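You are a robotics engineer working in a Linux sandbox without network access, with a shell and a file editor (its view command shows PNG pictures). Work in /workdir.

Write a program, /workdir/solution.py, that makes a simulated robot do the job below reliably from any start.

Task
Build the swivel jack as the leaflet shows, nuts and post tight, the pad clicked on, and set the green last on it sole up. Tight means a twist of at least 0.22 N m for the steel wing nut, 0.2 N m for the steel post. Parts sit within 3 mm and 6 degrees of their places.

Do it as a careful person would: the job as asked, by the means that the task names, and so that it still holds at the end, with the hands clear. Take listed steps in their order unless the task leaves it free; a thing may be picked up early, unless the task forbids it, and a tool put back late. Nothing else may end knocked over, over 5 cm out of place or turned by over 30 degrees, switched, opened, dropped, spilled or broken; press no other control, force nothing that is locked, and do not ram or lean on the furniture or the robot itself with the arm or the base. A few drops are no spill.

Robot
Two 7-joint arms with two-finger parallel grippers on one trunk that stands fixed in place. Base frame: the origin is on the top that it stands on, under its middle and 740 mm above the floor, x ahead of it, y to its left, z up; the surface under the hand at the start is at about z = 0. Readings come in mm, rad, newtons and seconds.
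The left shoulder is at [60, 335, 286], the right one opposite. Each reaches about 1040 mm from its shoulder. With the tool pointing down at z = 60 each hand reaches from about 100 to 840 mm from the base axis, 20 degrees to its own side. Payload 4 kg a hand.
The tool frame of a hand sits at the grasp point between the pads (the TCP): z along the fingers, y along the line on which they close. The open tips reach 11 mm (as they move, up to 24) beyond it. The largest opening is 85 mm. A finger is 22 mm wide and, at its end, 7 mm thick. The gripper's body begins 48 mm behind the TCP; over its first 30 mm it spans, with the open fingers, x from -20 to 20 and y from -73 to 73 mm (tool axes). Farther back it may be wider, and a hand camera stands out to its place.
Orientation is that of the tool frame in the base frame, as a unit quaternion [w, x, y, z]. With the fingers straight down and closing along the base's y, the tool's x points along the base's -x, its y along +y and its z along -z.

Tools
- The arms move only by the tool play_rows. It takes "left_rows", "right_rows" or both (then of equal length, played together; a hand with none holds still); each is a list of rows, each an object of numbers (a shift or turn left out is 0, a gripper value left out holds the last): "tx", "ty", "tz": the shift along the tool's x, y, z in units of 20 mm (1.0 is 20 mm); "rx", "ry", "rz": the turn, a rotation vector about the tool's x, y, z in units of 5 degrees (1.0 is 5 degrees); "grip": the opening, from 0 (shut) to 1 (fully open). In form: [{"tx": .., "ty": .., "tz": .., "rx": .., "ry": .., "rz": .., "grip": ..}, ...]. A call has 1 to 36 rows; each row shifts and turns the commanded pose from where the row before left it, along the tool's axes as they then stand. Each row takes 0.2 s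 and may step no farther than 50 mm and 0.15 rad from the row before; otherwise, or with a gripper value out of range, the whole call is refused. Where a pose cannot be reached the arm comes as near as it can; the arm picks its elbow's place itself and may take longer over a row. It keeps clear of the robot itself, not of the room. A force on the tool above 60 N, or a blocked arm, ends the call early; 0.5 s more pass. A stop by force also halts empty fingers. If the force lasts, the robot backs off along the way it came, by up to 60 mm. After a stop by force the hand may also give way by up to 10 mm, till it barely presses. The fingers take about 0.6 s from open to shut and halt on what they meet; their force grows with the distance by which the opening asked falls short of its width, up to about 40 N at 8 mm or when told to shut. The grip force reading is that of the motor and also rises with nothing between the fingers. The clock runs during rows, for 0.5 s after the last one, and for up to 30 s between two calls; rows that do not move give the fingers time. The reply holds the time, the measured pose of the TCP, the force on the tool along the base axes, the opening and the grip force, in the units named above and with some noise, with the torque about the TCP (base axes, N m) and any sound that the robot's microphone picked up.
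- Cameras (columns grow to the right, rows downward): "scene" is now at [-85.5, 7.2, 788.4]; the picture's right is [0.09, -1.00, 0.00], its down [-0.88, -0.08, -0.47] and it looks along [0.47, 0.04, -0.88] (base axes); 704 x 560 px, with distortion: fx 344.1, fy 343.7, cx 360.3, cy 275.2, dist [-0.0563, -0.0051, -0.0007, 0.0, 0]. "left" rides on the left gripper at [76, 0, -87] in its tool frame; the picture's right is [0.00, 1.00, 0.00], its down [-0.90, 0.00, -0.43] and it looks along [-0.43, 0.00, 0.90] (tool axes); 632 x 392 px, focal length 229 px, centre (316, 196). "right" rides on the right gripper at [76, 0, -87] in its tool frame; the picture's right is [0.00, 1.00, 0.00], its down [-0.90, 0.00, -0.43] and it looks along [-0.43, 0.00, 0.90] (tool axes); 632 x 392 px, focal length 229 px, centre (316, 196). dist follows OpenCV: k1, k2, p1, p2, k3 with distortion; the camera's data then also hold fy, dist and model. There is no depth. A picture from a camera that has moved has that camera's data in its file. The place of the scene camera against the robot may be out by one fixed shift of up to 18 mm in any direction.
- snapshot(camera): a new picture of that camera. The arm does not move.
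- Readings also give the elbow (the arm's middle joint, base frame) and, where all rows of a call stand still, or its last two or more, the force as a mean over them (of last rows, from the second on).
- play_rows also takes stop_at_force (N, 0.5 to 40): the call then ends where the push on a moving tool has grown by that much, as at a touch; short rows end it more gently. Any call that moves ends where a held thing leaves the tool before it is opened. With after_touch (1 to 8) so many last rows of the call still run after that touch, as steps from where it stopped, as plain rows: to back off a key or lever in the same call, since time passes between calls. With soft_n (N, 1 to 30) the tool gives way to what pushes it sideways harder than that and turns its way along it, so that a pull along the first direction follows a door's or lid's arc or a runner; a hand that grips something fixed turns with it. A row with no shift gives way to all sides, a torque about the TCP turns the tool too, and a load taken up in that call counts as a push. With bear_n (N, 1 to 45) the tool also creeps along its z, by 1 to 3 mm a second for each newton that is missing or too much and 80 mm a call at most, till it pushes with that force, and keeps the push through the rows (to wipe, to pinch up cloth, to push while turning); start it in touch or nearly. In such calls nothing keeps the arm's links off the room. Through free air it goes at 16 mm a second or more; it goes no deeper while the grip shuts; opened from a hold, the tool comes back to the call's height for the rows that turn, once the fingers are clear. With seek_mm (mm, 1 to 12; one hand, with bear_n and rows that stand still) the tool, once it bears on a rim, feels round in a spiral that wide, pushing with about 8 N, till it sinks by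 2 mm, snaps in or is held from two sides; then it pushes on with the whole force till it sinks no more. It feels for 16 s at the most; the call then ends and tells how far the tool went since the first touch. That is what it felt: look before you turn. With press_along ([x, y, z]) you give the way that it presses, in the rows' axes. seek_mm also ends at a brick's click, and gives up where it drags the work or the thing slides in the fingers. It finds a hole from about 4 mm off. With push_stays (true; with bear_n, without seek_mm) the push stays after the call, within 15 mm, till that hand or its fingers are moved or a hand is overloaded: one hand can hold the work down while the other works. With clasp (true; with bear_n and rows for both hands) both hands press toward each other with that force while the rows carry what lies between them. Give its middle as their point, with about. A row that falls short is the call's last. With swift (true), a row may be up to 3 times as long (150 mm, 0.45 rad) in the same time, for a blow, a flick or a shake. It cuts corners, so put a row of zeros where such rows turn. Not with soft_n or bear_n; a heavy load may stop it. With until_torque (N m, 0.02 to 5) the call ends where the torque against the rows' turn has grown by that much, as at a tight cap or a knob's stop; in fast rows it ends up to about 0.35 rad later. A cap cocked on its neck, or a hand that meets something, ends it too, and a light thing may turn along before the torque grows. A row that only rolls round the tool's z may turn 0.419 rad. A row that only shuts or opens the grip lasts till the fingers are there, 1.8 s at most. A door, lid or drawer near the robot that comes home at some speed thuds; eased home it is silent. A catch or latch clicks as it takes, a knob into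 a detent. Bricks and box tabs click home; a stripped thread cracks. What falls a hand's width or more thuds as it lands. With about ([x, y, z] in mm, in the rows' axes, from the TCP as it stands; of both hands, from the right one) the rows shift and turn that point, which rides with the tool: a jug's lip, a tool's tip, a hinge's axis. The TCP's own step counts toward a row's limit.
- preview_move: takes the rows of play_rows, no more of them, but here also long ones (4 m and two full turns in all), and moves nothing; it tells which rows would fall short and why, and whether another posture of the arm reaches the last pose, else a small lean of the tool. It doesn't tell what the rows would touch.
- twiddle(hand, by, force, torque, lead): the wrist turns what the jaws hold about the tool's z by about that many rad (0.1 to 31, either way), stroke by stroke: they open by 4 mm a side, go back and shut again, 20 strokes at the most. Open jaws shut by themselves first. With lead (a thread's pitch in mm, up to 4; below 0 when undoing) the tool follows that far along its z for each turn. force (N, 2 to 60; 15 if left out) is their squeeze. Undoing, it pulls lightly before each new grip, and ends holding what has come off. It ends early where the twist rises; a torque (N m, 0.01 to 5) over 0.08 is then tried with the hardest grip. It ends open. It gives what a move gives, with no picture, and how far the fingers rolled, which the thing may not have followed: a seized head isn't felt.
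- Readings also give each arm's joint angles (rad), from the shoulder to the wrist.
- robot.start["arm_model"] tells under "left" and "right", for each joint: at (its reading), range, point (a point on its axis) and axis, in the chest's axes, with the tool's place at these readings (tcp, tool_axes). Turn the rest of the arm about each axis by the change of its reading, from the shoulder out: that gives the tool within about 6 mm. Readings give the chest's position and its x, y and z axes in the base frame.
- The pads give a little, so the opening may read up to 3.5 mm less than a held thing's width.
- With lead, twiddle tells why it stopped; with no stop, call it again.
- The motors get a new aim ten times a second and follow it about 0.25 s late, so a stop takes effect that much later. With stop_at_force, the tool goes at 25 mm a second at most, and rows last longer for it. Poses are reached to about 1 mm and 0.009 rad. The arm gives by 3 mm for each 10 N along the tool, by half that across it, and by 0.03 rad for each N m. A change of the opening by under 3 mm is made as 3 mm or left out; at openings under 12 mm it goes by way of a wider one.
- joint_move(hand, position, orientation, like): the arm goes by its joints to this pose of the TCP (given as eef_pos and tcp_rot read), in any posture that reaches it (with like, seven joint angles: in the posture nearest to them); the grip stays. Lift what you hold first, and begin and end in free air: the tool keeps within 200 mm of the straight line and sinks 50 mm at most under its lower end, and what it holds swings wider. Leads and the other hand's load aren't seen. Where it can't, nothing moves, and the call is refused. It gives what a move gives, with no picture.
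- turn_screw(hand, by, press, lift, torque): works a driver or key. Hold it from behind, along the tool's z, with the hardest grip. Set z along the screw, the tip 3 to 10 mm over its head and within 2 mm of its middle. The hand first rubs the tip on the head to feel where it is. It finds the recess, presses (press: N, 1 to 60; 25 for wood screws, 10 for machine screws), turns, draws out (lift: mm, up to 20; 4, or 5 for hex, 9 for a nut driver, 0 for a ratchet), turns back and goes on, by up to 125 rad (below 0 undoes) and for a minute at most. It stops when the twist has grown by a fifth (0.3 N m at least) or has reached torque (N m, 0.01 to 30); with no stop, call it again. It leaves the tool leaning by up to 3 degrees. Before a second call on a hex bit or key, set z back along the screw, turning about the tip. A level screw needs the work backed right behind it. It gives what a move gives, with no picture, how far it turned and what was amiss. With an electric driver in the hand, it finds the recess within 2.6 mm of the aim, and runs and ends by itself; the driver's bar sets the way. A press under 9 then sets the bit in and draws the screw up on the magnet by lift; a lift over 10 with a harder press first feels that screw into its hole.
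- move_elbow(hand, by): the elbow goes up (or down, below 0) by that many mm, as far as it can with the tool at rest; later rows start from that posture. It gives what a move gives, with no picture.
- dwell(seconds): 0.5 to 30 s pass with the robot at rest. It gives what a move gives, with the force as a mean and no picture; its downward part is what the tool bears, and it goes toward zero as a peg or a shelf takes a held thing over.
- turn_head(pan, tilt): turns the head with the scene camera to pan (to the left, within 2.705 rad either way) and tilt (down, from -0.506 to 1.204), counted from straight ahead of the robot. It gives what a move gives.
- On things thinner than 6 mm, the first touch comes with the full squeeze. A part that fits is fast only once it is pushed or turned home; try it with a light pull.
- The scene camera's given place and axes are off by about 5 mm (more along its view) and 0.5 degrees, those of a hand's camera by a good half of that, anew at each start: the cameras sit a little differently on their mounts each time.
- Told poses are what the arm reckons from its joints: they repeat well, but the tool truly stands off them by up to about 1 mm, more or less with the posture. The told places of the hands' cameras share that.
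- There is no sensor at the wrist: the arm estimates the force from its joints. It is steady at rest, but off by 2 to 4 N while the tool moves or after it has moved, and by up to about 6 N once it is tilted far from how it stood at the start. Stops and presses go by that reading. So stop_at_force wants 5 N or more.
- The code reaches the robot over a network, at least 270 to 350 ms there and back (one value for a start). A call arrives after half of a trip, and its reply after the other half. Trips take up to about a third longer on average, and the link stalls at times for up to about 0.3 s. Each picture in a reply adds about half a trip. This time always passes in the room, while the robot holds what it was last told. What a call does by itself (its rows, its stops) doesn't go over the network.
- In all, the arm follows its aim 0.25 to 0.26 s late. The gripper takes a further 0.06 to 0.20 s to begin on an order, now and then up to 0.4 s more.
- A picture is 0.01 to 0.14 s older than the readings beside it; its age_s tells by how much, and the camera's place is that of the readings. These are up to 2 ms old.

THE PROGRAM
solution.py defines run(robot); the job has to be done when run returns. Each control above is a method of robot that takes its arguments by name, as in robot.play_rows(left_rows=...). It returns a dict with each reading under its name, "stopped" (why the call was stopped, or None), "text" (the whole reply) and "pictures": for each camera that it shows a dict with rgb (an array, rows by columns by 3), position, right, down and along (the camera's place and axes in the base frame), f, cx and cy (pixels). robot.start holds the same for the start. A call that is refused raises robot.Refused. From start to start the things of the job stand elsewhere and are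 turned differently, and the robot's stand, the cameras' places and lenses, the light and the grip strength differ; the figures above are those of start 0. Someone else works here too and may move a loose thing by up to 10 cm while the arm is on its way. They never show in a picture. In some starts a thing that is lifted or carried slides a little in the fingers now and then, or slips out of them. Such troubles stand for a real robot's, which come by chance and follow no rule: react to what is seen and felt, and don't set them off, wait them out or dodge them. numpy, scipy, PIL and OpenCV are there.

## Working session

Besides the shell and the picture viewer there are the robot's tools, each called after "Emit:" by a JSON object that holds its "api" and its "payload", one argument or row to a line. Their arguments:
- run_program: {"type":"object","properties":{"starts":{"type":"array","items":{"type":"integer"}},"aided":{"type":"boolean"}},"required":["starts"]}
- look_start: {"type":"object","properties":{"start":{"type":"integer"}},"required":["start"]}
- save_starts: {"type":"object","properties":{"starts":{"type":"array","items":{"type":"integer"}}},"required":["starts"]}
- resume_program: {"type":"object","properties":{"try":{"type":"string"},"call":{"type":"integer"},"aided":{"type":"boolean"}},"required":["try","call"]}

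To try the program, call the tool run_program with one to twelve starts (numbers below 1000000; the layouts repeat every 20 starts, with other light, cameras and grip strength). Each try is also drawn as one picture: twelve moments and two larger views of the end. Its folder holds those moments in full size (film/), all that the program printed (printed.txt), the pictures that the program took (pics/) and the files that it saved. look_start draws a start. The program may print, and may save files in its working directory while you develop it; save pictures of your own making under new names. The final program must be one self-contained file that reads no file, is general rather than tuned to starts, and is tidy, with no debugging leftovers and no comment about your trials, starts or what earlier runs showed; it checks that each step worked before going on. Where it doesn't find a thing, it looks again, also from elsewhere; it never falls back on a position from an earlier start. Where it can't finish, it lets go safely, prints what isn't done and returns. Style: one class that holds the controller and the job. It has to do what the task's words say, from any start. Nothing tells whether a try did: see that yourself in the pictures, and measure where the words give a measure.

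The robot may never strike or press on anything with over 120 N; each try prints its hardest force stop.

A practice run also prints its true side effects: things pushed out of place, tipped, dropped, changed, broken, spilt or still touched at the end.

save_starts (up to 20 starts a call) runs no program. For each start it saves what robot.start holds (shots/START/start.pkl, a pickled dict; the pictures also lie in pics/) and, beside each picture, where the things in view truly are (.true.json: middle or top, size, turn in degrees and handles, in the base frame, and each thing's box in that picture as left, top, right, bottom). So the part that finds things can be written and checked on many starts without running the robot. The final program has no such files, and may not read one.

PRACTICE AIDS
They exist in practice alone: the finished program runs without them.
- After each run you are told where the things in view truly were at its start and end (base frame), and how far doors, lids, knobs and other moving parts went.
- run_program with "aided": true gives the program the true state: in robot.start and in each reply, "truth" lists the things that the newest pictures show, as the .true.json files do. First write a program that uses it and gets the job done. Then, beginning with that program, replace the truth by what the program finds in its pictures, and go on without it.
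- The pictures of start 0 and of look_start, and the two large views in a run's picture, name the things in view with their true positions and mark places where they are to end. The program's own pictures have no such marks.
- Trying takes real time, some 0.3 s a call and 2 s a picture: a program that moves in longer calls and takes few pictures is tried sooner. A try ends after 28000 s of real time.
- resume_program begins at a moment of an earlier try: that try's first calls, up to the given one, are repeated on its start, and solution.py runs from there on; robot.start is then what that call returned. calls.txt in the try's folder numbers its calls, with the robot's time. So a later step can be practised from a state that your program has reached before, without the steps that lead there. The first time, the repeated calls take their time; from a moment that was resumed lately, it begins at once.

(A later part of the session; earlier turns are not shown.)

```bash
cd /workdir; cat src/c_vis.py src/d_find.py src/e_arm.py
```

```text
# ---------------------------------------------------------------- measuring in pictures

def project(view, points):
    local = (points - view.T[:3, 3]) @ view.T[:3, :3]
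    depth = np.maximum(local[..., 2:], 1.0)
    return local[..., :2] / depth * view.f + view.centre, depth[..., 0]


def on_level(view, pixels, z):
    """Where the pixels' rays meet a level plane."""
    pixels = np.asarray(pixels, float)
    rays = np.concatenate([(pixels - view.centre) / view.f, np.ones_like(pixels[..., :1])], -1) @ view.T[:3, :3].T
    return view.T[:3, 3] + rays * (z - view.T[2, 3]) / np.minimum(rays[..., 2:], -1e-3)


def in_picture(view, points):
    pixel, depth = project(view, points)
    height, width = view.free.shape
    inside = (depth > 20) & (pixel > 3).all(-1) & (pixel < (width - 4, height - 4)).all(-1)
    pixel = np.where(inside[..., None], pixel, 0).round().astype(int)
    return inside & view.free[pixel[..., 1], pixel[..., 0]]


def hidden_by(shape, eye, points):
    hidden = np.zeros(len(points), bool)
    for piece in shape.solids:
        near = points @ piece.planes[:, :3].T + piece.planes[:, 3] + 0.15
        fall = near - (piece.planes[:, :3] @ eye + piece.planes[:, 3] + 0.15)
        t = near / np.where(np.abs(fall) < 1e-9, 1e-9, fall)
        hidden |= np.where(fall > 0, t, 0.0).max(1) < np.where(fall > 0, 1.0, t).min(1)
    return hidden


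def unhidden(view, points, others):
    """Which of the points the camera sees past the fingers and the other (shape, pose) pairs."""
    seen, eye = in_picture(view, points), view.T[:3, 3]
    low, high = np.minimum(points.min(0), eye), np.maximum(points.max(0), eye)
    for shape, T in others:
        corners = apply(T, shape.corners)
        if (corners.min(0) < high).all() and (corners.max(0) > low).all() and seen.any():
            back = inverse(T)
            seen[seen] = ~hidden_by(shape, apply(back, eye), apply(back, points[seen]))
    return seen


def visible_edges(shape, T, view, others=()):
    toward = apply(inverse(T), view.T[:3, 3]) - shape.points
    a, b = (toward * shape.first).sum(1) > 0, (toward * shape.second).sum(1) > 0
    index = np.flatnonzero((a != b) | (shape.sharp & a))
    return index[unhidden(view, apply(T, shape.points[index]), [(shape, T), *others])]


def in_the_way(shape, T, views, others):
    """Those of the others that hide some of the shape in one of the views."""
    points = apply(T, shape.skin[::5])
    ends = np.vstack([points, *(view.T[:3, 3] for view in views)])
    low, high = ends.min(0), ends.max(0)
    return [(other, place) for other, place in others for corners in [apply(place, other.corners)]
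            if (corners.min(0) < high).all() and (corners.max(0) > low + 0.5).all() for back in [inverse(place)]
            if any(hidden_by(other, apply(back, view.T[:3, 3]), apply(back, points)).any() for view in views)]


def match_edges(shape, T, view, index, reach):
    """For each edge sample, the nearest step in the picture across that edge."""
    points = apply(T, shape.points[index])
    pixel, depth = project(view, points)
    along = project(view, points + shape.tangents[index] @ T[:3, :3].T)[0] - pixel
    normal = unit(along)[:, ::-1] * (1, -1)
    offsets = np.arange(-reach - 1, reach + 1.01, 0.5)
    at = (pixel[:, None] + offsets[:, None] * normal[:, None]).astype(np.float32)
    profile = cv2.remap(view.tones, at[..., 0], at[..., 1], cv2.INTER_LINEAR, borderMode=cv2.BORDER_REPLICATE)
    slope = np.linalg.norm(profile[:, 2:] - profile[:, :-2], axis=2)
    left, mid, right = slope[:, :-2], slope[:, 1:-1], slope[:, 2:]
    strength = mid / (mid + 0.03) * ((mid >= left) & (mid >= right))
    best = np.arange(len(index)), (strength * np.exp(-0.5 * (offsets[2:-2] / (0.6 * reach)) ** 2)).argmax(1)
    left, mid, right = left[best], mid[best], right[best]
    miss = offsets[2:-2][best[1]] + 0.25 * np.clip((right - left) / np.maximum(2 * mid - left - right, 1e-6), -1, 1)
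    sight = (pixel - view.centre) / view.f
    pull = np.c_[normal, -(normal * sight).sum(1)] * (view.f / depth)[:, None] @ view.T[:3, :3].T
    return Record(points=points, pull=pull, miss=miss, strength=strength[best] ** 2,
                  length=np.minimum(np.linalg.norm(along, axis=1), 4.0))


def slopes(match, centre):
    """How the matched edges move in the picture with a shift and with a turn about the centre."""
    return np.c_[match.pull, np.radians(np.cross(match.points - centre, match.pull))]


def robust_step(J, matches, reach, prior, moved):
    miss = np.concatenate([m.miss for m in matches])
    trust = np.concatenate([m.strength * m.length for m in matches]) * 0.3
    step = np.zeros(len(moved))
    for _ in range(4):
        weighted = J.T * (trust / (1 + ((miss - J @ step) / (0.25 * reach)) ** 2))
        step = np.linalg.solve(weighted @ J + prior, weighted @ miss - prior @ moved)
    return step


def fit(shape, T, views, slack, reaches=(6, 4, 3, 2, 2), others=(), axes=np.eye(3)):
    """The pose near T whose edges match the views; slack bounds its shifts and turns along the axes."""
    frame = np.kron(np.eye(2), axes)
    prior, moved = frame @ np.diag(1 / np.square(slack)) @ frame.T, np.zeros(6)
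    others = in_the_way(shape, T, views, others)
    for reach in reaches:
        centre = apply(T, shape.middle)
        matches = [match_edges(shape, T, view, index, reach) for view in views
                   for index in [visible_edges(shape, T, view, others)] if len(index)]
        if not matches:
            break
        step = robust_step(np.vstack([slopes(m, centre) for m in matches]), matches, reach, prior, moved)
        moved += step
        T = twisted(T, step[:3], step[3:], centre)
    return T


def edge_support(shape, T, views, others=()):
    """The share of the shape's visible edges that the views show, from 0 to 1."""
    got = total = 0.0
    for view in views:
        index = visible_edges(shape, T, view, others)
        if len(index):
            m = match_edges(shape, T, view, index, 2)
            got += (m.length * m.strength * np.exp(-0.5 * (m.miss / 0.7) ** 2)).sum()
            total += m.length.sum()
    return got / (total + 5)


def calibrate(shape, T, views):
    """How the camera truly sits on its mount, and the pose of a level thing seen in all the views."""
    mount, moved = np.eye(4), np.zeros(12)
    prior = np.diag(1 / np.square([4, 4, 4, 0.4, 0.4, 0.4, 30, 30, 0.02, 0.01, 0.01, 10]))
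    for reach in (14, 12, 10, 10, 8, 8, 6, 6, 4, 4, 3, 3, 2, 2, 2):
        blocks, matches = [], []
        for view in views:
            view.T = view.told @ mount
            index = visible_edges(shape, T, view)
            if len(index) > 20:
                matches.append(match_edges(shape, T, view, index, reach))
                own = -slopes(matches[-1], view.T[:3, 3]) @ np.kron(np.eye(2), view.T[:3, :3])
                blocks.append(np.c_[own, slopes(matches[-1], T[:3, 3])])
        step = robust_step(np.vstack(blocks), matches, reach, prior, moved)
        moved += step
        mount, T = mount @ pose(step[:3], step[3:6]), twisted(T, step[6:9], step[9:], T[:3, 3])
    for view in views:
        view.T = view.told @ mount
    return Record(mount=mount, T=T, support=edge_support(shape, T, views))


# ---------------------------------------------------------------- finding things by colour

def chroma(rgb):
    tones = np.log(cv2.GaussianBlur(rgb.astype(np.float32), (0, 0), 0.7) + 6)
    return tones[..., ::2] - tones[..., 1:2]


def wood_tint(view):
    """The colour cast of the bench top, which fills most of a view from above."""
    rows, columns = np.nonzero(view.free[::4, ::4])
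    spots = on_level(view, 4 * np.c_[columns, rows], 0)
    bench = (np.abs(spots[:, :2] - (300, 100)) < (220, 500)).all(1)
    tints = view.chroma[::4, ::4][rows[bench], columns[bench]]
    warmth = tints[:, 0] - tints[:, 1]
    return np.median(tints[warmth > np.percentile(warmth, 40)], axis=0)


def colours_of(tints):
    """The colour of each pixel, from its tint against the wood's."""
    red, blue = np.moveaxis(tints, -1, 0)
    return np.select([(red < -0.4) & (red + blue < -0.6), red < -0.27, (blue < -0.27) & (red < 0.3),
                      (red > 0.25) & (blue > -0.1 - red / 5), blue - 0.6 * red > 0.21],
                     [GREEN, TEAL, GOLD, RED, GREY], WOOD).astype(np.uint8)


def fill(canvas, pixels, value):
    outline = cv2.convexHull((np.clip(pixels, -2e4, 2e4) * 16).astype(np.int32))
    cv2.fillConvexPoly(canvas, outline, value, shift=4)


def paint(canvas, shape, T, view, corner=(0, 0), value=None):
    """Draws the shape's pieces from the back to the front, each in its colour or all in one value."""
    pieces = [(apply(T, piece.corners), piece.colour) for piece in shape.solids]
    for points, colour in sorted(pieces, key=lambda piece: -piece[0].mean(0) @ view.T[:3, 2]):
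        depth = (points - view.T[:3, 3]) @ view.T[:3, 2] - 30
        ahead = depth > 0
        share = depth[ahead, None] / (depth[ahead, None] - depth[~ahead])
        cut = points[ahead, None] + share[..., None] * (points[~ahead] - points[ahead, None])
        if ahead.any():
            pixels = project(view, np.vstack([points[ahead], cut.reshape(-1, 3)]))[0]
            fill(canvas, pixels - corner, colour if value is None else value)


def colour_match(shape, T, view, evidence, reach=0):
    """How well the shape's outline fits the evidence of its colour, and the best shift in pixels."""
    corners = apply(T, shape.corners)
    pixels = project(view, corners)[0]
    corner, size = np.floor(pixels.min(0)) - 5, np.ceil(np.ptp(pixels, axis=0)).astype(int) + 11
    if size.max() > 700:
        return 0.0, np.zeros(2)
    drawn = np.zeros(size[::-1], np.uint8)
    paint(drawn, shape, T, view, corner)
    inside, covered = (drawn == shape.colour).astype(np.float32), (drawn > 0).astype(np.uint8)
    if shape.colour == GREY:  # steel mirrors the wood except where it faces up
        top = np.full(size[::-1], 0.15, np.float32)
        fill(top, pixels[corners[:, 2] > corners[:, 2].max() - 9 * np.sin(np.radians(tilt_of(T))) - 1] - corner, 1)
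        inside *= top
    for x, y, radius, low, high in shape.holes:
        z = high if T[2, 2] > 0 else low
        if z is not None:
            fill(inside, project(view, apply(T, turned((radius, z), x=x, y=y, sides=12)))[0] - corner, 0)
    around = cv2.dilate(covered, np.ones((7, 7), np.uint8)) > covered
    stencil = (inside / max(inside.sum(), 1) - around / max(around.sum(), 1)).astype(np.float32)
    window = cv2.warpAffine(evidence, np.c_[np.eye(2), reach - corner], tuple(size + 2 * reach),
                            flags=cv2.INTER_NEAREST, borderValue=0.3)
    _, best, _, at = cv2.minMaxLoc(cv2.matchTemplate(window, stencil, cv2.TM_CCORR))
    return max(best, 0.0), np.array(at, float) - reach


def evidence_of(view, colour, others):
    """1 where the view shows the colour, 0 where not, and a little where other things are in the way."""
    covered = (~view.free).astype(np.uint8)
    for shape, T in others:
        if shape.solids[0].colour != WOOD:
            paint(covered, shape, T, view, value=1)
    covered = cv2.dilate(covered, np.ones((3, 3), np.uint8)) > 0
    return np.where(covered, 0.3, view.colours == colour).astype(np.float32)


def blobs(view, evidence):
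    """Patches of the colour, as their pixel and their area in mm2 on the bench."""
    mask = cv2.morphologyEx((evidence > 0.5).astype(np.uint8), cv2.MORPH_OPEN, np.ones((2, 2), np.uint8))
    _, _, stats, centres = cv2.connectedComponentsWithStats(cv2.dilate(mask, np.ones((3, 3), np.uint8)))
    depth = project(view, on_level(view, centres[1:], 20))[1]
    return zip(centres[1:], stats[1:, cv2.CC_STAT_AREA] * (depth / view.f) ** 2)


# ---------------------------------------------------------------- the arms and hands

SHOULDERS = {"left": np.array([60.0, 335.0, 286.0]), "right": np.array([60.0, -335.0, 286.0])}
UPPER_ARM, FOREARM, WRIST = 420.8, 314.4, 309.5
JOINT_RANGE = np.array([[-3.05, -2.19, -3.05, 0.04, -3.05, -2.04, -3.05], [3.05, 2.19, 3.05, 2.53, 3.05, 2.04, 3.05]])
CAMERA = np.array([76.0, 0.0, -87.0])
FULLY_OPEN = 85.0
GIVE = 0.3  # mm per newton along the tool
LEANS = [0] + [side * lean for lean in (12, 24, 36, 43, 50, 66, 78, 90, 102, 114, 130) for side in (1, -1)]


def partner(hand):
    return "right" if hand == "left" else "left"


def finger_tip(width):
    """How far the tips reach beyond the TCP at this opening."""
    return np.sqrt(57.15 ** 2 - (width / 2 - 5.8) ** 2) - 32.8


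@lru_cache(maxsize=None)
def hand_model(width):
    half, tip, knuckle = width / 2, finger_tip(width), 65 + width / 8.5
    finger = [(half, tip), (half + 7, tip), (half + 13, tip - 30), (half, tip - 38)]
    links = [(half + 3, tip - 38), (half + 16, tip - 28), (half + 35, tip - 40), (knuckle, -57), (knuckle, -85),
             (12, -85), (12, -60)]
    pieces = [[(x, side * y, z) for y, z in outline for x in (-thick, thick)]
              for outline, thick in ((finger, 11), (links, 20)) for side in (-1, 1)]
    pieces += [np.vstack([box((-20, 20), (-42, 42), (-47,)), turned((42, -66), (42, -160), sides=12)]),
               turned((50, -160), (50, -360), sides=12), box((44, 102), (-19, 19), (-130, -72)),
               box((-60, -30), (-28, 28), (-118, -68)), box((30, 85), (-49, 49), (-162, -124))]
    shape = model([(GREY, piece) for piece in pieces], step=9)
    shape.in_view = Record(solids=shape.solids[:5])
    return shape


def hand_shape(width):
    return hand_model(int(np.clip(round(width), 0, FULLY_OPEN)))


def euler_pairs(M):
    """Both z-y-z angle triples of each rotation."""
    a, c = np.arctan2(M[:, 1, 2], M[:, 0, 2]), np.arctan2(M[:, 2, 1], -M[:, 2, 0])
    b = np.arccos(np.clip(M[:, 2, 2], -1, 1))
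    both = np.stack([np.c_[a, b, c], np.c_[a + np.pi, -b, c + np.pi]], 1)
    return (both + np.pi) % (2 * np.pi) - np.pi


def postures(hand, T):
    """Joint angles that put the tool at T, each with a strain that grows toward limits and a low elbow."""
    span = T[:3, 3] - WRIST * T[:3, 2] - SHOULDERS[hand]
    length = np.linalg.norm(span)
    if not 252 < length < UPPER_ARM + FOREARM - 12:
        return np.zeros((1, 7)), np.array([np.inf])
    way, swivel = span / length, np.radians(np.arange(-60.0, 61, 15))[:, None]
    along = (UPPER_ARM ** 2 - FOREARM ** 2 + length ** 2) / (2 * length)
    high = unit(UP - way * way[2])
    out = np.cos(swivel) * high + np.sin(swivel) * np.cross(way, high)
    elbow = way * along + np.sqrt(UPPER_ARM ** 2 - along ** 2) * out
    upper, fore, hinge = elbow / UPPER_ARM, (span - elbow) / FOREARM, np.cross(out, way)
    first, second = (np.stack([np.cross(hinge, link), hinge, link], -1) for link in (upper, fore))
    joints = np.zeros((len(swivel), 2, 2, 7))
    joints[..., :3] = euler_pairs(first)[:, :, None]
    joints[..., 3] = np.arccos(upper[0] @ fore[0])
    joints[..., 4:] = euler_pairs(second.transpose(0, 2, 1) @ (T[:3, :3] * (-1, -1, 1)))[:, None]
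    side = 1 if hand == "left" else -1
    joints = joints.reshape(-1, 7) * (-side, 1, side, 1, side, 1, side)
    room = np.minimum(joints - JOINT_RANGE[0], JOINT_RANGE[1] - joints)
    strain = (10 * np.maximum(0, 0.5 - room - 0.25 * np.eye(7)[3]) ** 2).sum(1) + np.repeat(swivel ** 2, 4)
    strain += 2 * np.maximum(0, np.abs(joints[:, [2, 4]]) - 1.4).sum(1) + max(0, length - 620) / 70
    return joints, np.where(room.min(1) > 0.03, strain, np.inf)


def strain_at(hand, *poses):
    return max(postures(hand, T)[1].min() for T in poses)


def wrapped(angle):
    return (angle + 180) % 360 - 180


def yaw_between(A, B):
    """The turn about the vertical that brings A nearest to B."""
    R = B[:3, :3] @ A[:3, :3].T
    return np.degrees(np.arctan2(R[1, 0] - R[0, 1], R[0, 0] + R[1, 1]))


def bearing(hand, T):
    return heading(T[:3, 3] - WRIST * T[:3, 2] - SHOULDERS[hand])


def winding(hand, T):
    """About how far the wrist is rolled from the middle of its range, where the camera faces outward."""
    return wrapped(yaw_between(pointing_down(180), T) - bearing(hand, T))


def overwound(hand, T):
    return max(0, abs(winding(hand, T)) - 140) / 15


def between(A, B, step=45.0, turn_step=8.0, yaw=None, count=None):
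    """Poses from A (left out) to B on a straight line, turning by `yaw` about the vertical on the way."""
    yaw = yaw_between(A, B) if yaw is None else yaw
    rest, shift = turn_between(spin(yaw) @ A, B), B[:3, 3] - A[:3, 3]
    count = count or max(1, np.ceil(max(np.linalg.norm(shift) / step, (abs(yaw) + np.linalg.norm(rest)) / turn_step)))
    return [pose(A[:3, 3] + t * shift, (spin(t * yaw) @ A @ pose(turn=t * rest))[:3, :3])
            for t in np.arange(1, count + 1) / count]


def unwound(hand, A, B):
    """The turn about the vertical from A to B that keeps the wrist within its range."""
    short = yaw_between(A, B)
    roll = winding(hand, B) - winding(hand, A) + wrapped(bearing(hand, B) - bearing(hand, A))
    return short + 360 * round((roll - short) / 360)


def upright(T):
    return twisted(T, 0, tip_over(T[:3, 2], -UP), T[:3, 3])


def course(hand, start, goal, height=0.0, detour=0.0, pace=(45.0, 8.0), erect=True):
    """A way up to the height, across and down again. Far moves are best made erect, so that the wrist can't flip."""
    high = [shifted(T, max(0, height - T[2, 3]) * UP) for T in (start, goal)]
    far, turn = gap(start, goal)
    level = [upright(T) if erect and slant_of(T) > 25 and (far > 150 or turn > 30) else T for T in high]
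    outward = unit((start[:3, 3] + goal[:3, 3] - 2 * SHOULDERS[hand]) * (1, 1, 0) + (150, 0, 0))
    middle = [shifted(between(*level, yaw=unwound(hand, *level), count=2)[0], detour * outward)] * (detour > 0)
    corners, way = [start, high[0], level[0], *middle, level[1], high[1], goal], [start]
    for A, B in zip(corners, corners[1:]):
        if max(gap(A, B)) > 0.01:
            way += between(A, B, *pace, unwound(hand, A, B))
    return way


def rolled(T, angle, step=23.0):
    """Poses that roll the tool about its own z, clockwise as seen from behind."""
    count = np.ceil(abs(angle) / step)
    return [T @ spin(angle * i / count) for i in np.arange(1, count + 1)]


def part_way(A, B, share):
    return A @ pose(share * (inverse(A) @ B)[:3, 3], share * turn_between(A, B))


def rows_through(poses):
    """The rows of play_rows that lead from the first pose through the others."""
    steps = [np.r_[(inverse(A) @ B)[:3, 3] / 20, turn_between(A, B) / 5] for A, B in zip(poses, poses[1:])]
    return [dict(zip(("tx", "ty", "tz", "rx", "ry", "rz"), step.round(5).tolist())) for step in steps]


def parked(hand):
    side = 1 if hand == "left" else -1
    return shifted(pointing_down(180 + 33 * side), (400, 560 * side, 290))


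def viewing(point, yaw, lean, distance):
    """The tool's pose from which its camera sees the point well clear of the fingers."""
    T = pointing_down(yaw, lean)
    return shifted(T, point - apply(T, CAMERA + distance * unit(np.array([-0.25, 0.0, 1.0]))))
```

```bash
cd /workdir; cat src/g_class.py
```

```text
class JackBuilder:
    """The controller for both arms, and the job. A step that cannot be done raises RuntimeError."""

    def __init__(self, robot):
        self.robot, self.reading = robot, robot.start
        self.mount = {camera: np.eye(4) for camera in (*HANDS, "scene")}
        self.wood = {}
        self.fixtures = [(TRUNK, np.eye(4))]
        self.bed, self.things = None, []
        self.held = dict.fromkeys(HANDS)
        self.aimed = {hand: self.tool(hand) for hand in HANDS}
        self.shunned, self.sounds = [], []

    # ------------------------------------------------------------ readings and moves

    def tool(self, hand):
        turn = Rotation.from_quat(np.roll(self.reading[hand + "_tcp_rot"], -1))
        return pose(self.reading[hand + "_eef_pos"], turn.as_matrix())

    def width(self, hand):
        return self.reading[hand + "_gripper_width"]

    def force(self, hand):
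        return np.array(self.reading[hand + "_wrist_force"])

    def call(self, control, **arguments):
        """Runs a control of the robot; returns why it was stopped or refused, if it was."""
        try:
            self.reading = getattr(self.robot, control)(**arguments)
        except self.robot.Refused as refusal:
            return f"refused: {refusal}"
        if "hand" in arguments:
            self.aimed[arguments["hand"]] = self.tool(arguments["hand"])
        self.sounds.append(str(self.reading.get("heard")))
        return self.reading["stopped"]

    def follow(self, hand, way, opening=None, **options):
        """Moves the tool through the poses and keeps track of the commanded one, on which rows build."""
        for first in range(0, len(way), 36):
            leg = [self.aimed[hand], *way[first:first + 36]]
            rows = rows_through(leg)
            if opening is not None:
                rows[0]["grip"] = float(np.clip(opening / FULLY_OPEN, 0, 1))
            stopped = self.call("play_rows", **{hand + "_rows": rows}, **options)
            stopped = stopped or "out of reach" in self.reading["text"] and "out of reach"
            now = self.tool(hand)
            if stopped and "on the row's line" in stopped:
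                self.aimed[hand] = min((T for A, B in zip(leg, leg[1:]) for T in between(A, B, 0.2, 0.5)),
                                       key=lambda T: sum(gap(T, now)))
            elif "bear_n" in options and not stopped:
                drawn = now if "seek_mm" in options else leg[-1]
                self.aimed[hand] = shifted(drawn, ((now - drawn)[2, 3] - GIVE * self.force(hand)[2]) * UP)
            elif stopped or max(gap(leg[-1], now)) > 8:
                self.aimed[hand] = now
            else:
                free = not options and max(gap(leg[0], leg[-1])) > 8
                self.aimed[hand] = part_way(leg[-1], now, 0.4 * free)
            if stopped:
                return stopped
        return None

    def glide(self, hand, goal, step=20.0, **options):
        return self.follow(hand, between(self.aimed[hand], goal, step), **options)

    def rise(self, hand, by, step=20.0):
        return self.glide(hand, shifted(self.aimed[hand], by * UP), step)

    def set_opening(self, hand, width):
        self.follow(hand, [self.aimed[hand]], width)

    def obstacles(self, *but):
        return self.fixtures + [(thing.shape, thing.T) for thing in self.things
                                if thing.hand is None and not any(thing is other for other in but)]

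    def room(self, hand, T, enough):
        """The clearance of the hand, with what it holds, if it stood at T."""
        others, thing, other = self.obstacles(), self.held[hand], partner(hand)
        others.append((hand_shape(self.width(other)), self.tool(other)))
        if self.held[other]:
            others.append((self.held[other].shape, self.tool(other) @ self.held[other].in_hand))
        least = clearance(hand_shape(self.width(hand)), T, others, enough)
        return min(least, clearance(thing.shape, T @ thing.in_hand, others, enough)) if thing else least

    def routes(self, hand, goal):
        """Clear ways to the goal, the lowest first."""
        start, heavy = self.aimed[hand], self.held[hand] and self.held[hand].shape.radius > 100
        at_ends = min(self.room(hand, T, 30) for T in (start, goal))
        at_ends = min(at_ends - 1, 0.7 * at_ends)
        heights = 0, *max(start[2, 3], goal[2, 3]) + np.array([0, 35, 70, 120, 180, 250])
        for erect, height, detour in product((True, False), heights, (0, 130)):
            way = course(hand, start, goal, height, detour, (25.0, 5.0) if heavy else (45.0, 8.0), erect)
            if all(strain_at(hand, T) < np.inf and self.room(hand, T, 21) >= min(20, at_ends + min(
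                    np.linalg.norm((T - end)[:2, 3]) for end in (start, goal)) / 8) for T in way[1:]):
                yield way

    def in_reach(self, hand, way):
        """Whether the arm, from its present posture, follows the whole way."""
        stride = -(-len(way) // 36)
        rows = rows_through([*way[:-1:stride], way[-1]])
        try:
            return "every row is in reach" in self.robot.preview_move(**{hand + "_rows": rows})["text"]
        except self.robot.Refused:
            return False

    def go(self, hand, goal, then=(), opening=None):
        for way in islice(self.routes(hand, goal), 3):
            if self.in_reach(hand, [*way, goal, *then]):
                return not self.follow(hand, way[1:] or way, opening) and max(gap(self.tool(hand), goal)) < 5
        return False

    def travel(self, hand, goal, then=(), opening=None):
        """Goes through free air to the goal, in a posture that also reaches the poses `then`."""
        joints = self.reading[hand + "_joint angles"]
        if joints[5] < 0 and abs(joints[4]) > 1.6:
            self.untwist(hand)
        self.raise_elbow(hand)
        if self.go(hand, goal, then, opening):
            return True
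        joints = self.reading[hand + "_joint angles"]
        return max(abs(joints[2]), abs(joints[4])) > 1.5 and self.untwist(hand) and self.go(hand, goal, then, opening)

    def raise_elbow(self, hand):
        """Lifts an elbow that has swung far to the side. True if it had to."""
        T, elbow = self.tool(hand), self.reading[hand + "_elbow"] - SHOULDERS[hand]
        way = unit(T[:3, 3] - WRIST * T[:3, 2] - SHOULDERS[hand])
        out = elbow - elbow @ way * way
        sunk = np.linalg.norm(out) * np.hypot(*way[:2]) - out[2]
        return sunk > 70 and not self.call("move_elbow", hand=hand, by=float(sunk))

    def untwist(self, hand):
        """Brings the arm back into its plain posture, by a joint move to a pose with a nearly straight wrist."""
        T = parked(hand) @ pose(turn=(0, 40, 0))
        joints, strain = postures(hand, T)
        return self.go(hand, parked(hand)) and not self.call(
            "joint_move", hand=hand, position=T[:3, 3].tolist(), like=joints[strain.argmin()].tolist(),
            orientation=np.roll(Rotation.from_matrix(T[:3, :3]).as_quat(), 1).tolist())

    def park(self, hand):
        if gap(self.tool(hand), parked(hand))[0] > 30 and self.travel(hand, parked(hand)):
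            self.raise_elbow(hand)

    def make_way(self, hand):
        self.park(partner(hand))

    # ------------------------------------------------------------ looking

    def view_of(self, camera, picture):
        rgb, centre = np.ascontiguousarray(picture["rgb"]), np.array([picture["cx"], picture["cy"]]) - 0.5
        axes = np.column_stack([picture["right"], picture["down"], picture["along"]])
        told = pose(picture["position"], Rotation.from_matrix(axes).as_matrix())
        if "dist" in picture:
            lens = np.array([[picture["f"], 0, centre[0]], [0, picture["f"], centre[1]], [0, 0, 1]])
            rgb = cv2.undistort(rgb, lens, np.array(picture["dist"], float))
        view = Record(told=told, T=told @ self.mount[camera], f=picture["f"], centre=centre, chroma=chroma(rgb),
                      tones=cv2.GaussianBlur(np.sqrt(rgb.astype(np.float32) / 255), (0, 0), 0.6))
        fingers = np.zeros(rgb.shape[:2], np.uint8)
        if camera in HANDS:
            paint(fingers, hand_shape(self.width(camera)).in_view, self.tool(camera), view, value=1)
        view.free = cv2.dilate(fingers, np.ones((5, 5), np.uint8)) == 0
        if camera not in self.wood:
            self.wood[camera] = wood_tint(view)
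        view.colours = colours_of(view.chroma - self.wood[camera])
        return view

    def look(self, camera):
        return self.view_of(camera, self.robot.snapshot(camera=camera)["pictures"][camera])

    def look_at(self, hand, point, yaws=None, distance=270.0, leans=(-20, 0, -35, 15)):
        """A view of the point from one of these sides, or None if the hand gets to none."""
        now = yaw_between(pointing_down(0), self.tool(hand))
        options = []
        for (i, yaw), (k, lean) in product(enumerate(yaws or now + np.array([0, 30, -30, 60, -60, 100, -100, 180])),
                                           enumerate(leans)):
            T = viewing(point, yaw, lean, distance)
            options.append((strain_at(hand, T) + 0.3 * i + 0.3 * k + 9 * (abs(winding(hand, T)) > 155), T))
        options = [T for cost, T in sorted(options, key=lambda option: option[0])
                   if cost < np.inf and self.room(hand, T, 25) >= 25]
        for T in options[:3]:
            if self.travel(hand, T, opening=None if self.held[hand] else FULLY_OPEN):
                return self.look(hand)
        return None

    def pinpoint(self, hand, shape, T, view, others):
        """The shape's pose near T in this view, and the camera's own share in it.

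        That share turns with the hand, so a second view after a quarter turn tells it from the true place.
        """
        start, first, slack = self.aimed[hand], self.tool(hand), (2, 2, 0.01, 0.01, 0.01, 0.01)
        T = fit(shape, T, [view], slack, (4, 3, 2, 2), others())
        sides = [twisted(start, 0, turn * UP, T[:3, 3]) for turn in (90, -90)]
        if not any(self.go(hand, side) for side in sorted(sides, key=lambda side: abs(winding(hand, side)))):
            return T, np.zeros(3)
        second = fit(shape, T, [self.look(hand)], slack, (4, 3, 2, 2), others())
        turn = spin(yaw_between(first, self.tool(hand)))[:2, :2]
        share = np.r_[np.linalg.solve(np.eye(2) - turn, (T - second)[:2, 3]), 0]
        self.go(hand, start)
        return T, share * (np.linalg.norm(share) < 3.5)

    def floor_under(self, points, margin=0.0, sunk=False):
        """The height of the bench, the board or whatever else bears at each point."""
        level = np.zeros(len(points))
        plates = [(thing.shape, thing.T) for thing in self.things if thing.built and thing.name in PLATES]
        for shape, T in plates + self.fixtures[1:3 if sunk else 4]:
            piece = shape.solids[0]
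            local = apply(inverse(T), points) * (1, 1, 0) + piece.corners.mean(0) * UP
            level = np.maximum(level, (distance_to(piece, local) < margin) * (T[2, 3] + piece.corners[:, 2].max()))
        return level

    def settled(self, shape, T):
        """T lowered or raised until the shape rests on what is under it."""
        points = apply(T, shape.skin)
        in_holder = shape is KINDS["brass pin"] and tilt_of(T) < 10
        return shifted(T, (self.floor_under(points, -1.0, in_holder) - points[:, 2]).max() * UP)

    def likeness(self, shape, T, views, others):
        """How well colour and edges in the views speak for the shape at T, from 0 to 1."""
        colour = [colour_match(shape, T, view, evidence_of(view, shape.colour, others), 1)[0] for view in views]
        return np.mean(colour) * edge_support(shape, T, views, others) if views else 0.0

    def showing(self, shape, T, views, others, count=3):
        """The nearest of the views that show most of the shape."""
        points = apply(T, shape.skin[::7])
        scored = [(np.linalg.norm(view.T[:3, 3] - T[:3, 3]) / share ** 2, view) for view in views
                  for share in [unhidden(view, points, others).mean()] if share > 0.45]
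        return [view for _, view in sorted(scored, key=lambda pair: pair[0])[:count]]

    def measure(self, shape, T, views, others, thorough=False):
        """The likeness and the pose of a loose part near T: flat on its floor, or else leaning."""
        flat, others = T, in_the_way(shape, T, views, others)
        for reaches in ((6, 4), (3, 2, 2)):
            flat = self.settled(shape, self.levelled(shape, flat))
            flat = fit(shape, flat, views, (9, 9, 0.1, 0.1, 0.1, 20), reaches, others)
        found = [(1.1 * self.likeness(shape, flat, views, others), flat)]
        if len(views) > 1:
            starts = [T]
            if thorough:
                starts += [self.settled(shape, twisted(flat, 0, spin(way)[:3, 0] * lean * 25 / max(25, shape.radius / 2),
                                                       apply(flat, shape.middle)))
                           for way in range(0, 360, 90) for lean in (28, 58)]
            for start in starts:
                leaning = fit(shape, start, views, (9, 9, 6, 20, 20, 20), (7, 5, 4, 3, 2, 2), others)
                resting = self.settled(shape, leaning)
                if gap(resting, leaning)[0] < 3.5 and gap(self.levelled(shape, leaning), leaning)[1] > 4:
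                    found.append((self.likeness(shape, leaning, views, others), resting))
        return max(found, key=lambda pair: pair[0])

    @staticmethod
    def levelled(shape, T):
        """T tipped into the nearest way in which the shape rests on a flat floor."""
        ups = [T[:3, :3] @ pose(turn=rest)[2, :3] for rest in shape.rests]
        if not shape.period:
            across = unit(UP - T[2, 2] * T[:3, 2])
            ups = [pose(turn=rest)[2, 2] * T[:3, 2] + abs(pose(turn=rest)[2, 0]) * across for rest in shape.rests]
        elif shape.period == 180:
            ups += [T[:3, :3] @ (pose(turn=rest)[2, :3] * (-1, -1, 1)) for rest in shape.rests]
        return twisted(T, 0, tip_over(max(ups, key=lambda up: up[2]), UP), apply(T, shape.middle))

    def guesses(self, shape, view, evidence, pixel):
        """The likeliest resting poses of the shape over a patch of its colour."""
        found = []
        for rest in shape.rests:
            span = shape.period if rest == UPRIGHT else 180 if shape.reversible else 360
            for yaw in range(0, max(span, 1), 20 if shape.radius < 40 else 10):
                T = spin(yaw) @ pose(turn=rest)
                body = shape.solids[0].corners.mean(0)
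                for _ in range(2):
                    centre = apply(T, body)
                    T = self.settled(shape, shifted(T, on_level(view, pixel, centre[2]) - centre))
                centre = apply(T, body)
                at, depth = project(view, centre)
                score, shift = colour_match(shape, T, view, evidence, int(min(shape.radius, 30) * view.f / depth))
                found.append((score, shifted(T, on_level(view, at + shift, centre[2]) - centre)))
        return [T for score, T in sorted(found, key=lambda pair: -pair[0])[:2] if score > 0.3]

    def candidates(self, names, views, others):
        """Likely poses of parts of one colour, best first, as (likeness in one view, name, pose)."""
        patches, tried, found = [], [], []
        for view in views:
            evidence = evidence_of(view, KINDS[names[0]].colour, others)
            for pixel, area in blobs(view, evidence):
                at = on_level(view, pixel, 20)
                if 50 < area < 30000 and (np.abs(at[:2] - (300, 110)) < (360, 640)).all():
                    patches.append((np.linalg.norm(at - view.T[:3, 3]) / area ** 0.25, at, area, pixel, view, evidence))
        for _, at, area, pixel, view, evidence in sorted(patches, key=lambda patch: patch[0]):
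            if sum(np.linalg.norm(at - earlier) < 25 for earlier in tried) < 2:
                tried.append(at)
                for name in dict.fromkeys(names):
                    shape = KINDS[name]
                    for T in self.guesses(shape, view, evidence, pixel) if 0.1 < area / shape.radius ** 2 < 7 else ():
                        T = fit(shape, T, [view], (9, 9, 0.1, 0.1, 0.1, 20), (5, 3, 2))
                        score = colour_match(shape, T, view, evidence, 1)[0] * edge_support(shape, T, [view], others)
                        found.append((score, name, T))
        return sorted(found, key=lambda entry: -entry[0])

    def spot(self, names, views):
        """Adds the named parts to the known things wherever the views show them."""
        for colour in (GREEN, TEAL, RED, GOLD, GREY):
            wanted, others, patches = [name for name in names if KINDS[name].colour == colour], self.obstacles(), []
            for score, name, T in self.candidates(wanted, views, others) if wanted else ():
                shape, at = KINDS[name], apply(T, KINDS[name].middle)
                rivals = [patch for patch in patches if np.linalg.norm(patch.at - at) < 20 + shape.radius / 3]
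                seen = self.showing(shape, T, views, others) if score > shape.least / 3 else []
                if seen and len(rivals) < 3 and not any(patch.score > max(0.4, 1.5 * score) for patch in rivals):
                    score, T = self.measure(shape, T, seen, others)
                    patches.append(Record(name=name, shape=shape, T=T, at=at, views=seen, score=score))
            for patch in sorted(patches, key=lambda patch: -patch.score):
                taken = any(distance_to(piece, apply(inverse(thing.T), patch.at)) < 5 for thing in self.things
                            if thing.hand is None and not thing.built for piece in thing.shape.solids)
                if patch.name in wanted and patch.score > patch.shape.least / 3 and not taken:
                    if patch.score < 0.35:
                        patch.score, patch.T = self.measure(patch.shape, patch.T, patch.views, others, True)
                    if patch.score > patch.shape.least:
                        wanted.remove(patch.name)
                        self.things = [thing for thing in self.things if thing.name != patch.name or thing.score]
                        self.things.append(Record(**vars(patch), hand=None, built=False))

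    def missing(self):
        known = [thing.name for thing in self.things if thing.score]
        return [name for name in KINDS for _ in range(1 + (name in PAIRS) - known.count(name))]

    def find_bed(self, view):
        """The bed's pose from the patch of its size and colour, or None."""
        evidence, found = evidence_of(view, GREY, ()), [(0.12, None)]
        for pixel, area in blobs(view, evidence):
            if 15000 < area < 70000:
                turns = [shifted(spin(yaw), on_level(view, pixel, 22) - 10 * UP) for yaw in range(0, 180, 10)]
                T = max(turns, key=lambda T: colour_match(BED, T, view, evidence)[0])
                for end in (0, 180):
                    T = fit(BED, T @ spin(end), [view], (30, 30, 0.1, 0.1, 0.1, 10), (12, 8, 5, 3, 2))
                    label = project(view, apply(T, [(x, -58, 10) for x in range(50, 112, 4)]))[0]
                    shine = cv2.remap(view.tones, *label.T[:, None].astype(np.float32), cv2.INTER_LINEAR).mean()
                    found.append((self.likeness(BED, T, [view], ()) + 0.2 * (shine - 0.7), T))
        return max(found, key=lambda pair: pair[0])[1]

    def set_out(self, T):
        """Lays out the bed and what stands around it."""
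        self.bed = Record(name="bed", shape=BED, T=T, score=1.0, hand=None, built=True)
        self.things = [self.bed]
        self.fixtures = [(TRUNK, np.eye(4))] + [(shape, T) for shape in (BOARD, RACK, HOLDER, LEAFLET, FLANNEL)]
```

```bash
cd /workdir; cat src/h_job.py src/k_build.py
```

```text
    def survey(self):
        """Finds the bed, calibrates both hand cameras on it and notes where the parts lie."""
        T = self.find_bed(self.view_of("scene", self.robot.start["pictures"]["scene"]))
        for hand, y in product(HANDS, (100, 300, -100)):
            if T is None:
                self.make_way(hand)
                view = self.look_at(hand, (300, y, 20), distance=380)
                T = self.find_bed(view) if view else None
        if T is None:
            raise RuntimeError("the bed plate was not found")
        self.set_out(T)
        views = []
        for hand, side, nearest in (("right", 1, -130), ("left", -1, -30)):
            self.make_way(hand)
            lookouts = [(260 * side, 150, 180, 300), (260 * side, nearest, 180, 300), (20 * side, 0, 180 + 85 * side, 250),
                        (0, 20 - 70 * side, 180, 280), (0, 0, 180 - 85 * side, 250)]
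            seen = [self.look_at(hand, apply(T, (x, y, 0)), [yaw, yaw - 25, yaw + 25], distance)
                    for x, y, yaw, distance in lookouts]
            seen = [view for view in seen if view]
            starts = [T] + [place for place in map(self.find_bed, seen[-3:]) if place is not None]
            starts.append(part_way(starts[-1], starts[min(1, len(starts) - 1)], 0.5))
            T = max((calibrate(BED, start, seen) for start in starts), key=lambda fitted: fitted.support).T
            self.mount[hand] = calibrate(BED, T, seen).mount
            if edge_support(BED, T, seen) < 0.25:
                raise RuntimeError(f"the {hand} camera does not see the bed plate clearly")
            self.set_out(T)
            views += seen
        self.spot(self.missing(), views)

    def loose(self, name, near=None):
        """A loose part of that name; it is searched for from more and more places if none is known."""
        spots = [apply(self.bed.T, (x, y, 0)) for x in (300, 100, -120, -330, 480, -500) for y in (170, 20, -140)]
        if near is not None:
            spots = 2 * [np.r_[near[:2], 15]] + sorted(spots, key=lambda spot: np.linalg.norm(spot - near))
        views = []
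        for number, spot in enumerate([None, *spots]):
            if spot is not None:
                hand = "left" if spot[1] > 150 else "right"
                self.make_way(hand)
                view = self.look_at(hand, spot, list(180 + (-1) ** number * np.array([40, 0, 80, -40])), 250)
                views = (views + [view] * (view is not None))[-3:]
                self.spot(self.missing(), views)
            found = [thing for thing in self.things if thing.name == name and not thing.built]
            if found:
                return max(found, key=lambda thing: thing.score)
        raise RuntimeError(f"the {name} was not found")

    def knows(self, thing):
        return any(thing is other for other in self.things)

    def forget(self, thing):
        self.things = [other for other in self.things if other is not thing]

    def confirm(self, thing, view):
        """Measures a loose thing again with a new view. False if it is no longer there."""
        shape, others, views = thing.shape, self.obstacles(thing), [view, *thing.views[:2]]
        T = fit(shape, thing.T, [view], (3, 3, 0.5, 1, 1, 5), (6, 4, 3, 2), others)
        score, T = self.measure(shape, T, views, others)
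        if score < 0.3:
            score, T = self.measure(shape, T, views, others, True)
        fresh = self.likeness(shape, T, [view], others)
        if fresh < 0.35 and shape.radius < 40:  # it may have rolled since the earlier views
            pixel = project(view, apply(T, shape.solids[0].corners.mean(0)))[0]
            for start in self.guesses(shape, view, evidence_of(view, shape.colour, others), pixel):
                rival, place = self.measure(shape, start, [view], others)
                if rival > max(1.35 * fresh, shape.least):
                    score, fresh, T, views = rival, rival / 1.35, place, [view]
        if fresh < 0.7 * shape.least and edge_support(shape, T, [view], others) < 0.27:
            return False
        thing.T, thing.score, thing.views = T, max(score, 0.01), views
        return True

    def review(self, view, target):
        """Checks the loose things around the target in a new view, and finds again those that have moved.

        A bystander that is neither confirmed nor found elsewhere stays an obstacle, with a score of 0.
        """
        around = [thing for thing in self.things if not thing.built and thing.hand is None and thing is not target
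                  and gap(thing.T, target.T)[0] < 110 + thing.shape.radius
                  and unhidden(view, apply(thing.T, thing.shape.skin[::7]), self.obstacles(thing)).mean() > 0.8]
        doubted = [thing for thing in (*around, target) if not self.confirm(thing, view)]
        for thing in doubted:
            self.forget(thing)
        self.spot(self.missing(), [view])
        for thing in doubted:
            if thing is not target and thing.name in self.missing():
                thing.score = 0.0
                self.things.append(thing)

    # ------------------------------------------------------------ choosing a grip

    def aliases(self, thing):
        """The poses that describe the thing for a grip: a round one with its x downhill, a lying nut unrolled."""
        shape, poses = thing.shape, [thing.T]
        if shape.reversible:
            poses.append(thing.T @ pose(2 * shape.middle * UP, UPSIDE_DOWN))
            poses = [T for T in poses if T[2, 2] > -0.3]
        if not shape.period:
            return [T @ spin(heading(-T[2, :3]) if tilt_of(T) > 1 else -heading(T[:3, 0])) for T in poses]
        if thing.name == "wing nut" and tilt_of(thing.T) > 60:
            return [T @ spin(heading(T[2, :3]) - 90) for T in poses]
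        return poses

    def grips(self, thing, place):
        """Ways to hold the thing clear of its floor and its seat, as (cost, its pose, the tool in its frame, width)."""
        shape, seat = thing.shape, place.seats()[0]
        under = apply(seat, shape.corners)[:, 2].min() + 2.0 - place.drop
        for T, hold in product(self.aliases(thing), shape.holds):
            line, later, tip = T @ hold.frame, seat @ hold.frame, finger_tip(hold.width)
            lying = tilt_of(line) > 60
            tips = box((-11, 11), np.outer((-1, 1), (hold.width / 2, hold.width / 2 + 15)).ravel(), (tip,))
            for yaw, lean, offset in product(range(0, 360, hold.step), LEANS, (0, 5, -5)):
                grip = pointing_down(yaw, lean) @ pose((offset, 0, (15 if lying else hold.depth) - tip))
                slant, seat_slant = slant_of(line @ grip), slant_of(later @ grip)
                if slant > (hold.slant if lying else 57) or seat_slant > place.slant or offset and (lying or not lean):
                    continue
                if lying:  # the fingers' lowest corner goes under the middle of the line
                    corner = apply(grip, tips[apply(line @ grip, tips)[:, 2].argmin()])
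                    grip = shifted(grip, -corner[2] * min(1, slant / 30) * UP)
                for where, floor in ((later, under), (line, None)):
                    points = apply(where @ grip, tips)
                    floor = self.floor_under(points, 1) + shape.floor_gap if floor is None else floor
                    way = unit(where[2, :3] - where[2, :3] @ grip[:3, 1] * grip[:3, 1])
                    grip = shifted(grip, way * max(0, *floor - points[:, 2]) / max(0.3, where[2, :3] @ way))
                along = apply(inverse(grip), np.outer(np.linspace(-0.5, 0.5, 21), hold.length * UP))
                held = ((np.abs(along[:, 0]) < 10) & (along[:, 2] < tip)).mean() * hold.length
                if held > 2.2:
                    cost = (seat_slant / 30) ** 2 + (slant / 40) ** 2 + 5 / held + abs(offset) / 25
                    cost += 6 * abs((line @ grip)[2, 1]) * lying + 2 * (hold is not shape.holds[0])
                    yield cost, T, hold.frame @ grip, hold.width

    def shun(self, hand, T):
        self.shunned.append((hand, T))

    def wariness(self, hand, T):
        """A cost for poses near those at which this hand has failed before."""
        return 1.5 * sum(other == hand and (np.array(gap(T, failed)) < (25, 20)).all() for other, failed in self.shunned)

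    def fits_at(self, hand, T, opening, others, rises=(0, 12, 30, 55)):
        """Whether the open hand comes down to T without touching anything."""
        return all(clearance(hand_shape(opening), shifted(T, rise * UP), others, 3) > 0.6 for rise in rises)

    def landing(self, hand, thing, place, grip, width, start):
        """The best of the place's seats for this grip, as (cost, the thing's pose there), or None."""
        options, others = [], self.obstacles(thing)
        for seat, yaw in product(place.seats(), range(0, 360, place.keyed or 15)):
            seat = pose(seat[:3, 3], (spin(yaw) @ seat)[:3, :3])
            T = shifted(seat @ grip, place.drop * UP)
            cost = strain_at(hand, T, shifted(T, (place.entry + 40) * UP), *rolled(T, place.sweep, 120))
            cost += abs(winding(hand, T) - place.sweep / 2) / 30 if place.sweep else overwound(hand, T)
            options.append((cost + abs(unwound(hand, start, T)) / 200 + self.wariness(hand, T), seat, T))
        for cost, seat, T in sorted(options, key=lambda option: option[0]):
            if cost < 5 and self.fits_at(hand, T, width + 7, others) and clearance(
                    thing.shape, shifted(seat, (place.entry + 2) * UP), others, 3) > -1 and all(
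                    clearance(hand_shape(width), shifted(S, 30 * UP), self.fixtures[:1], 30) > 25
                    for S in (T, *rolled(T, place.sweep, 45))):
                return cost, seat
        return None

    def plans(self, thing, place):
        """Grips with which one hand can both take the thing and put it in its place, the best first."""
        options, others, landings, ready = [], self.obstacles(thing), {}, []
        for (cost, T, grip, width), hand in product(self.grips(thing, place), HANDS):
            at = T @ grip
            cost += abs(unwound(hand, self.tool(hand), at)) / 200 + gap(self.tool(hand), at)[0] / 500
            options.append((cost + overwound(hand, at), hand, T, grip, width))
        for cost, hand, T, grip, width in sorted(options, key=lambda option: option[0]):
            while ready and ready[0].cost < cost + 0.3:
                yield ready.pop(0)
            at = T @ grip
            cost += strain_at(hand, at, shifted(at, 60 * UP)) + self.wariness(hand, at)
            key = hand, *grip[2].round(2), round(heading(grip[:3, 1])) * bool(place.keyed)
            if cost == np.inf or landings.get(key, True) is None:
                continue
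            spare = next((spare for spare in (18, 11, 6) if self.fits_at(
                hand, at, min(width + spare, FULLY_OPEN), [*others, (thing.shape, T)])), None)
            if spare is not None and self.fits_at(hand, at, width + 2, others, (1.5 - thing.shape.floor_gap,)):
                landings[key] = self.landing(hand, thing, place, grip, width, at)
                if landings[key] is not None:
                    ready.append(Record(cost=cost + landings[key][0] + (18 - spare) / 10, hand=hand, at=at, grip=grip,
                                        width=width, opening=width + spare, seat=landings[key][1]))
                    ready.sort(key=lambda plan: plan.cost)
        yield from ready

    # ------------------------------------------------------------ picking up and putting in

    def hover(self, hand, T, least):
        """T raised by at least that much, and until the hand is well clear of everything."""
        poses = [shifted(T, rise * UP) for rise in least + np.arange(0, 121, 10)]
        return max(poses, key=lambda T: min(12, round(self.room(hand, T, 13) / 2) * 2))

    def rehearsed(self, plan, place):
        """Whether the arm, as it now stands, can go on to the grip and from there to the seat."""
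        goal = plan.seat @ plan.grip
        over = shifted(goal, (place.entry + 40) * UP)
        return self.in_reach(plan.hand, [self.aimed[plan.hand], plan.at, *course(
            plan.hand, self.aimed[plan.hand], over, over[2, 3], pace=(90, 30)), goal, *rolled(goal, place.sweep, 60)])

    def approach(self, thing, place):
        """Brings a hand over the thing and measures it from there. Returns the plan, or None if there is none."""
        from_above = False
        for _ in range(8):
            plan = next(self.plans(thing, place), None)
            if plan is None:
                return None
            hand, view = plan.hand, None
            self.make_way(hand)
            if slant_of(plan.at) > 25 and not from_above:
                yaw = yaw_between(pointing_down(0), upright(plan.at))
                view = self.look_at(hand, apply(thing.T, thing.shape.middle), [yaw, yaw + 40, yaw - 40], 190, (0, -15))
            elif self.travel(hand, self.hover(hand, plan.at, 65), [plan.at], FULLY_OPEN):
                view = self.look(hand)
            else:
                self.shun(hand, plan.at)
            from_above = True
            if view is not None:
                self.review(view, thing)
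                if not self.knows(thing):
                    return None
                plan = next((plan for plan in islice(self.plans(thing, place), 6) if plan.hand == hand and (
                    gap(plan.at, self.tool(hand))[1] < 13 and np.hypot(*(plan.at - self.tool(hand))[:2, 3]) < 15)), None)
                if plan and self.rehearsed(plan, place):
                    if place.fine and slant_of(plan.at) < 15:
                        T, share = self.pinpoint(hand, thing.shape, thing.T, view, lambda: self.obstacles(thing))
                        plan.at = shifted(plan.at, (T - thing.T)[:3, 3] - share)
                    return plan
                if plan:
                    self.shun(hand, plan.seat @ plan.grip)
        return None

    def meeting_place(self):
        """In the air between the arms, with the last on its side and its sole toward the right hand."""
        seats = [pose((450, y, 300), (-90, 0, 0)) @ spin(yaw) @ pose((45, 0, -55)) for y in (90, 20, 160) for yaw in (0, 180)]
        return self.place(lambda: seats, keyed=360, drop=50, slant=180)

    def hand_over(self, plan, place):
        """Passes the last to the other hand, which takes it by the sole. Returns the seat for that grip, or None."""
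        giver, taker, thing = plan.hand, partner(plan.hand), self.held[plan.hand]
        if not self.travel(giver, plan.seat @ inverse(thing.in_hand)) or not self.holding(giver):
            return None
        views = [self.look(giver)]
        T = fit(thing.shape, self.tool(giver) @ thing.in_hand, views, (3, 3, 3, 3, 3, 3), (8, 6, 4, 3, 2))
        options = []
        for yaw in (0, 180):
            grip = pose((-40, 0, 14), (0, 0, yaw))
            landing = self.landing(taker, thing, place, grip, WAIST, T @ grip)
            if landing:
                options.append((landing[0] + strain_at(taker, T @ grip) + overwound(taker, T @ grip), grip, landing[1]))
        if not options:
            return None
        _, grip, seat = min(options, key=lambda option: option[0])
        if not self.travel(taker, T @ grip @ pose((0, 0, -80)), [T @ grip], FULLY_OPEN):
            return None
        T = fit(thing.shape, T, [*views, self.look(taker)], (3, 3, 3, 3, 3, 3), (8, 6, 4, 3, 2))
        self.glide(taker, T @ grip, 5, stop_at_force=10)
        self.set_opening(taker, 0)
        if abs(self.width(taker) - WAIST) > 8:
            self.set_opening(taker, FULLY_OPEN)
            self.glide(taker, self.aimed[taker] @ pose((0, 0, -80)))
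            return None
        self.held[giver] = None
        self.note_held(taker, thing, inverse(self.tool(taker)) @ T)
        self.set_opening(giver, FULLY_OPEN)
        self.glide(giver, self.aimed[giver] @ pose((0, 0, -70)))
        views = [self.look(giver), self.look(taker)]
        T = fit(thing.shape, T, views, (3, 3, 3, 3, 3, 3), (8, 6, 4, 3, 2))
        thing.in_hand = inverse(self.tool(taker)) @ T
        self.park(giver)
        return seat

    def set_last(self, place):
        near = None
        for _ in range(3):
            thing, plan = self.fetch("last", self.meeting_place(), near)
            seat = self.hand_over(plan, place)
            if seat is not None and self.deliver(partner(plan.hand), seat, place):
                return thing
            if self.holding(plan.hand):
                self.put_down(plan.hand)
            near = apply(thing.T, thing.shape.middle)
        raise RuntimeError("the last could not be set on the jack")

    def build(self):
        """The leaflet's steps, in its order."""
        self.survey()
        bed, screwed = self.bed, dict(slant=1, sweep=180, fine=True, fix=self.screw_on)
        self.fit_part("index block", self.place_on(bed, INDEX, 0, 10, 12, keyed=180))
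        foot = self.fit_part("spindle foot", self.place_on(bed, SPINDLE, 0, 10, 26, keyed=180))
        studs = [self.thread_tip(bed, SPINDLE, y, STUD_TOP) for y in (-STUD, STUD)]
        for stud in studs:
            self.fit_part("washer", self.place_on(stud, 0, 0, 20, 15, drop=12.7, fine=True, fix=self.slip_over))
        for stud in studs:
            self.fit_part("wing nut", self.place_on(stud, 0, 0, 24, 11, **screwed))
        self.fit_part("bearing ring", self.place_on(foot, 0, 0, 28, 39))
        arm = self.fit_part("swivel arm", self.place_on(foot, 0, 0, 36, 31, keyed=360))
        self.fit_part("collar", self.place_on(foot, 0, 0, 50, 17))
        self.fit_part("index pin", self.place_on(arm, INDEX - SPINDLE, 0, 20, 30))
        post = self.fit_part("post", self.place_on(self.thread_tip(foot, 0, 0, SPINDLE_TOP), 0, 0, 58, 9, **screwed))
        pin = self.fit_part("brass pin", self.place_on(post, 0, 0, 74, 12, fine=True))
        for name, z in (("sleeve", 50), ("spacer", 108), ("spacer", 118), ("saddle", 128)):
            saddle = self.fit_part(name, self.place_on(arm, ROD - SPINDLE, 0, z, 138 - z))
        self.click_home(self.fit_part("pad", self.place_on(saddle, 0, 0, 144, 6, fine=True)))
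        self.set_last(self.place_on(pin, 0, 0, 86, 30, pose((-LAST_HOLE, 0, LAST_HEIGHT), (180, 0, 0)), keyed=360))
```

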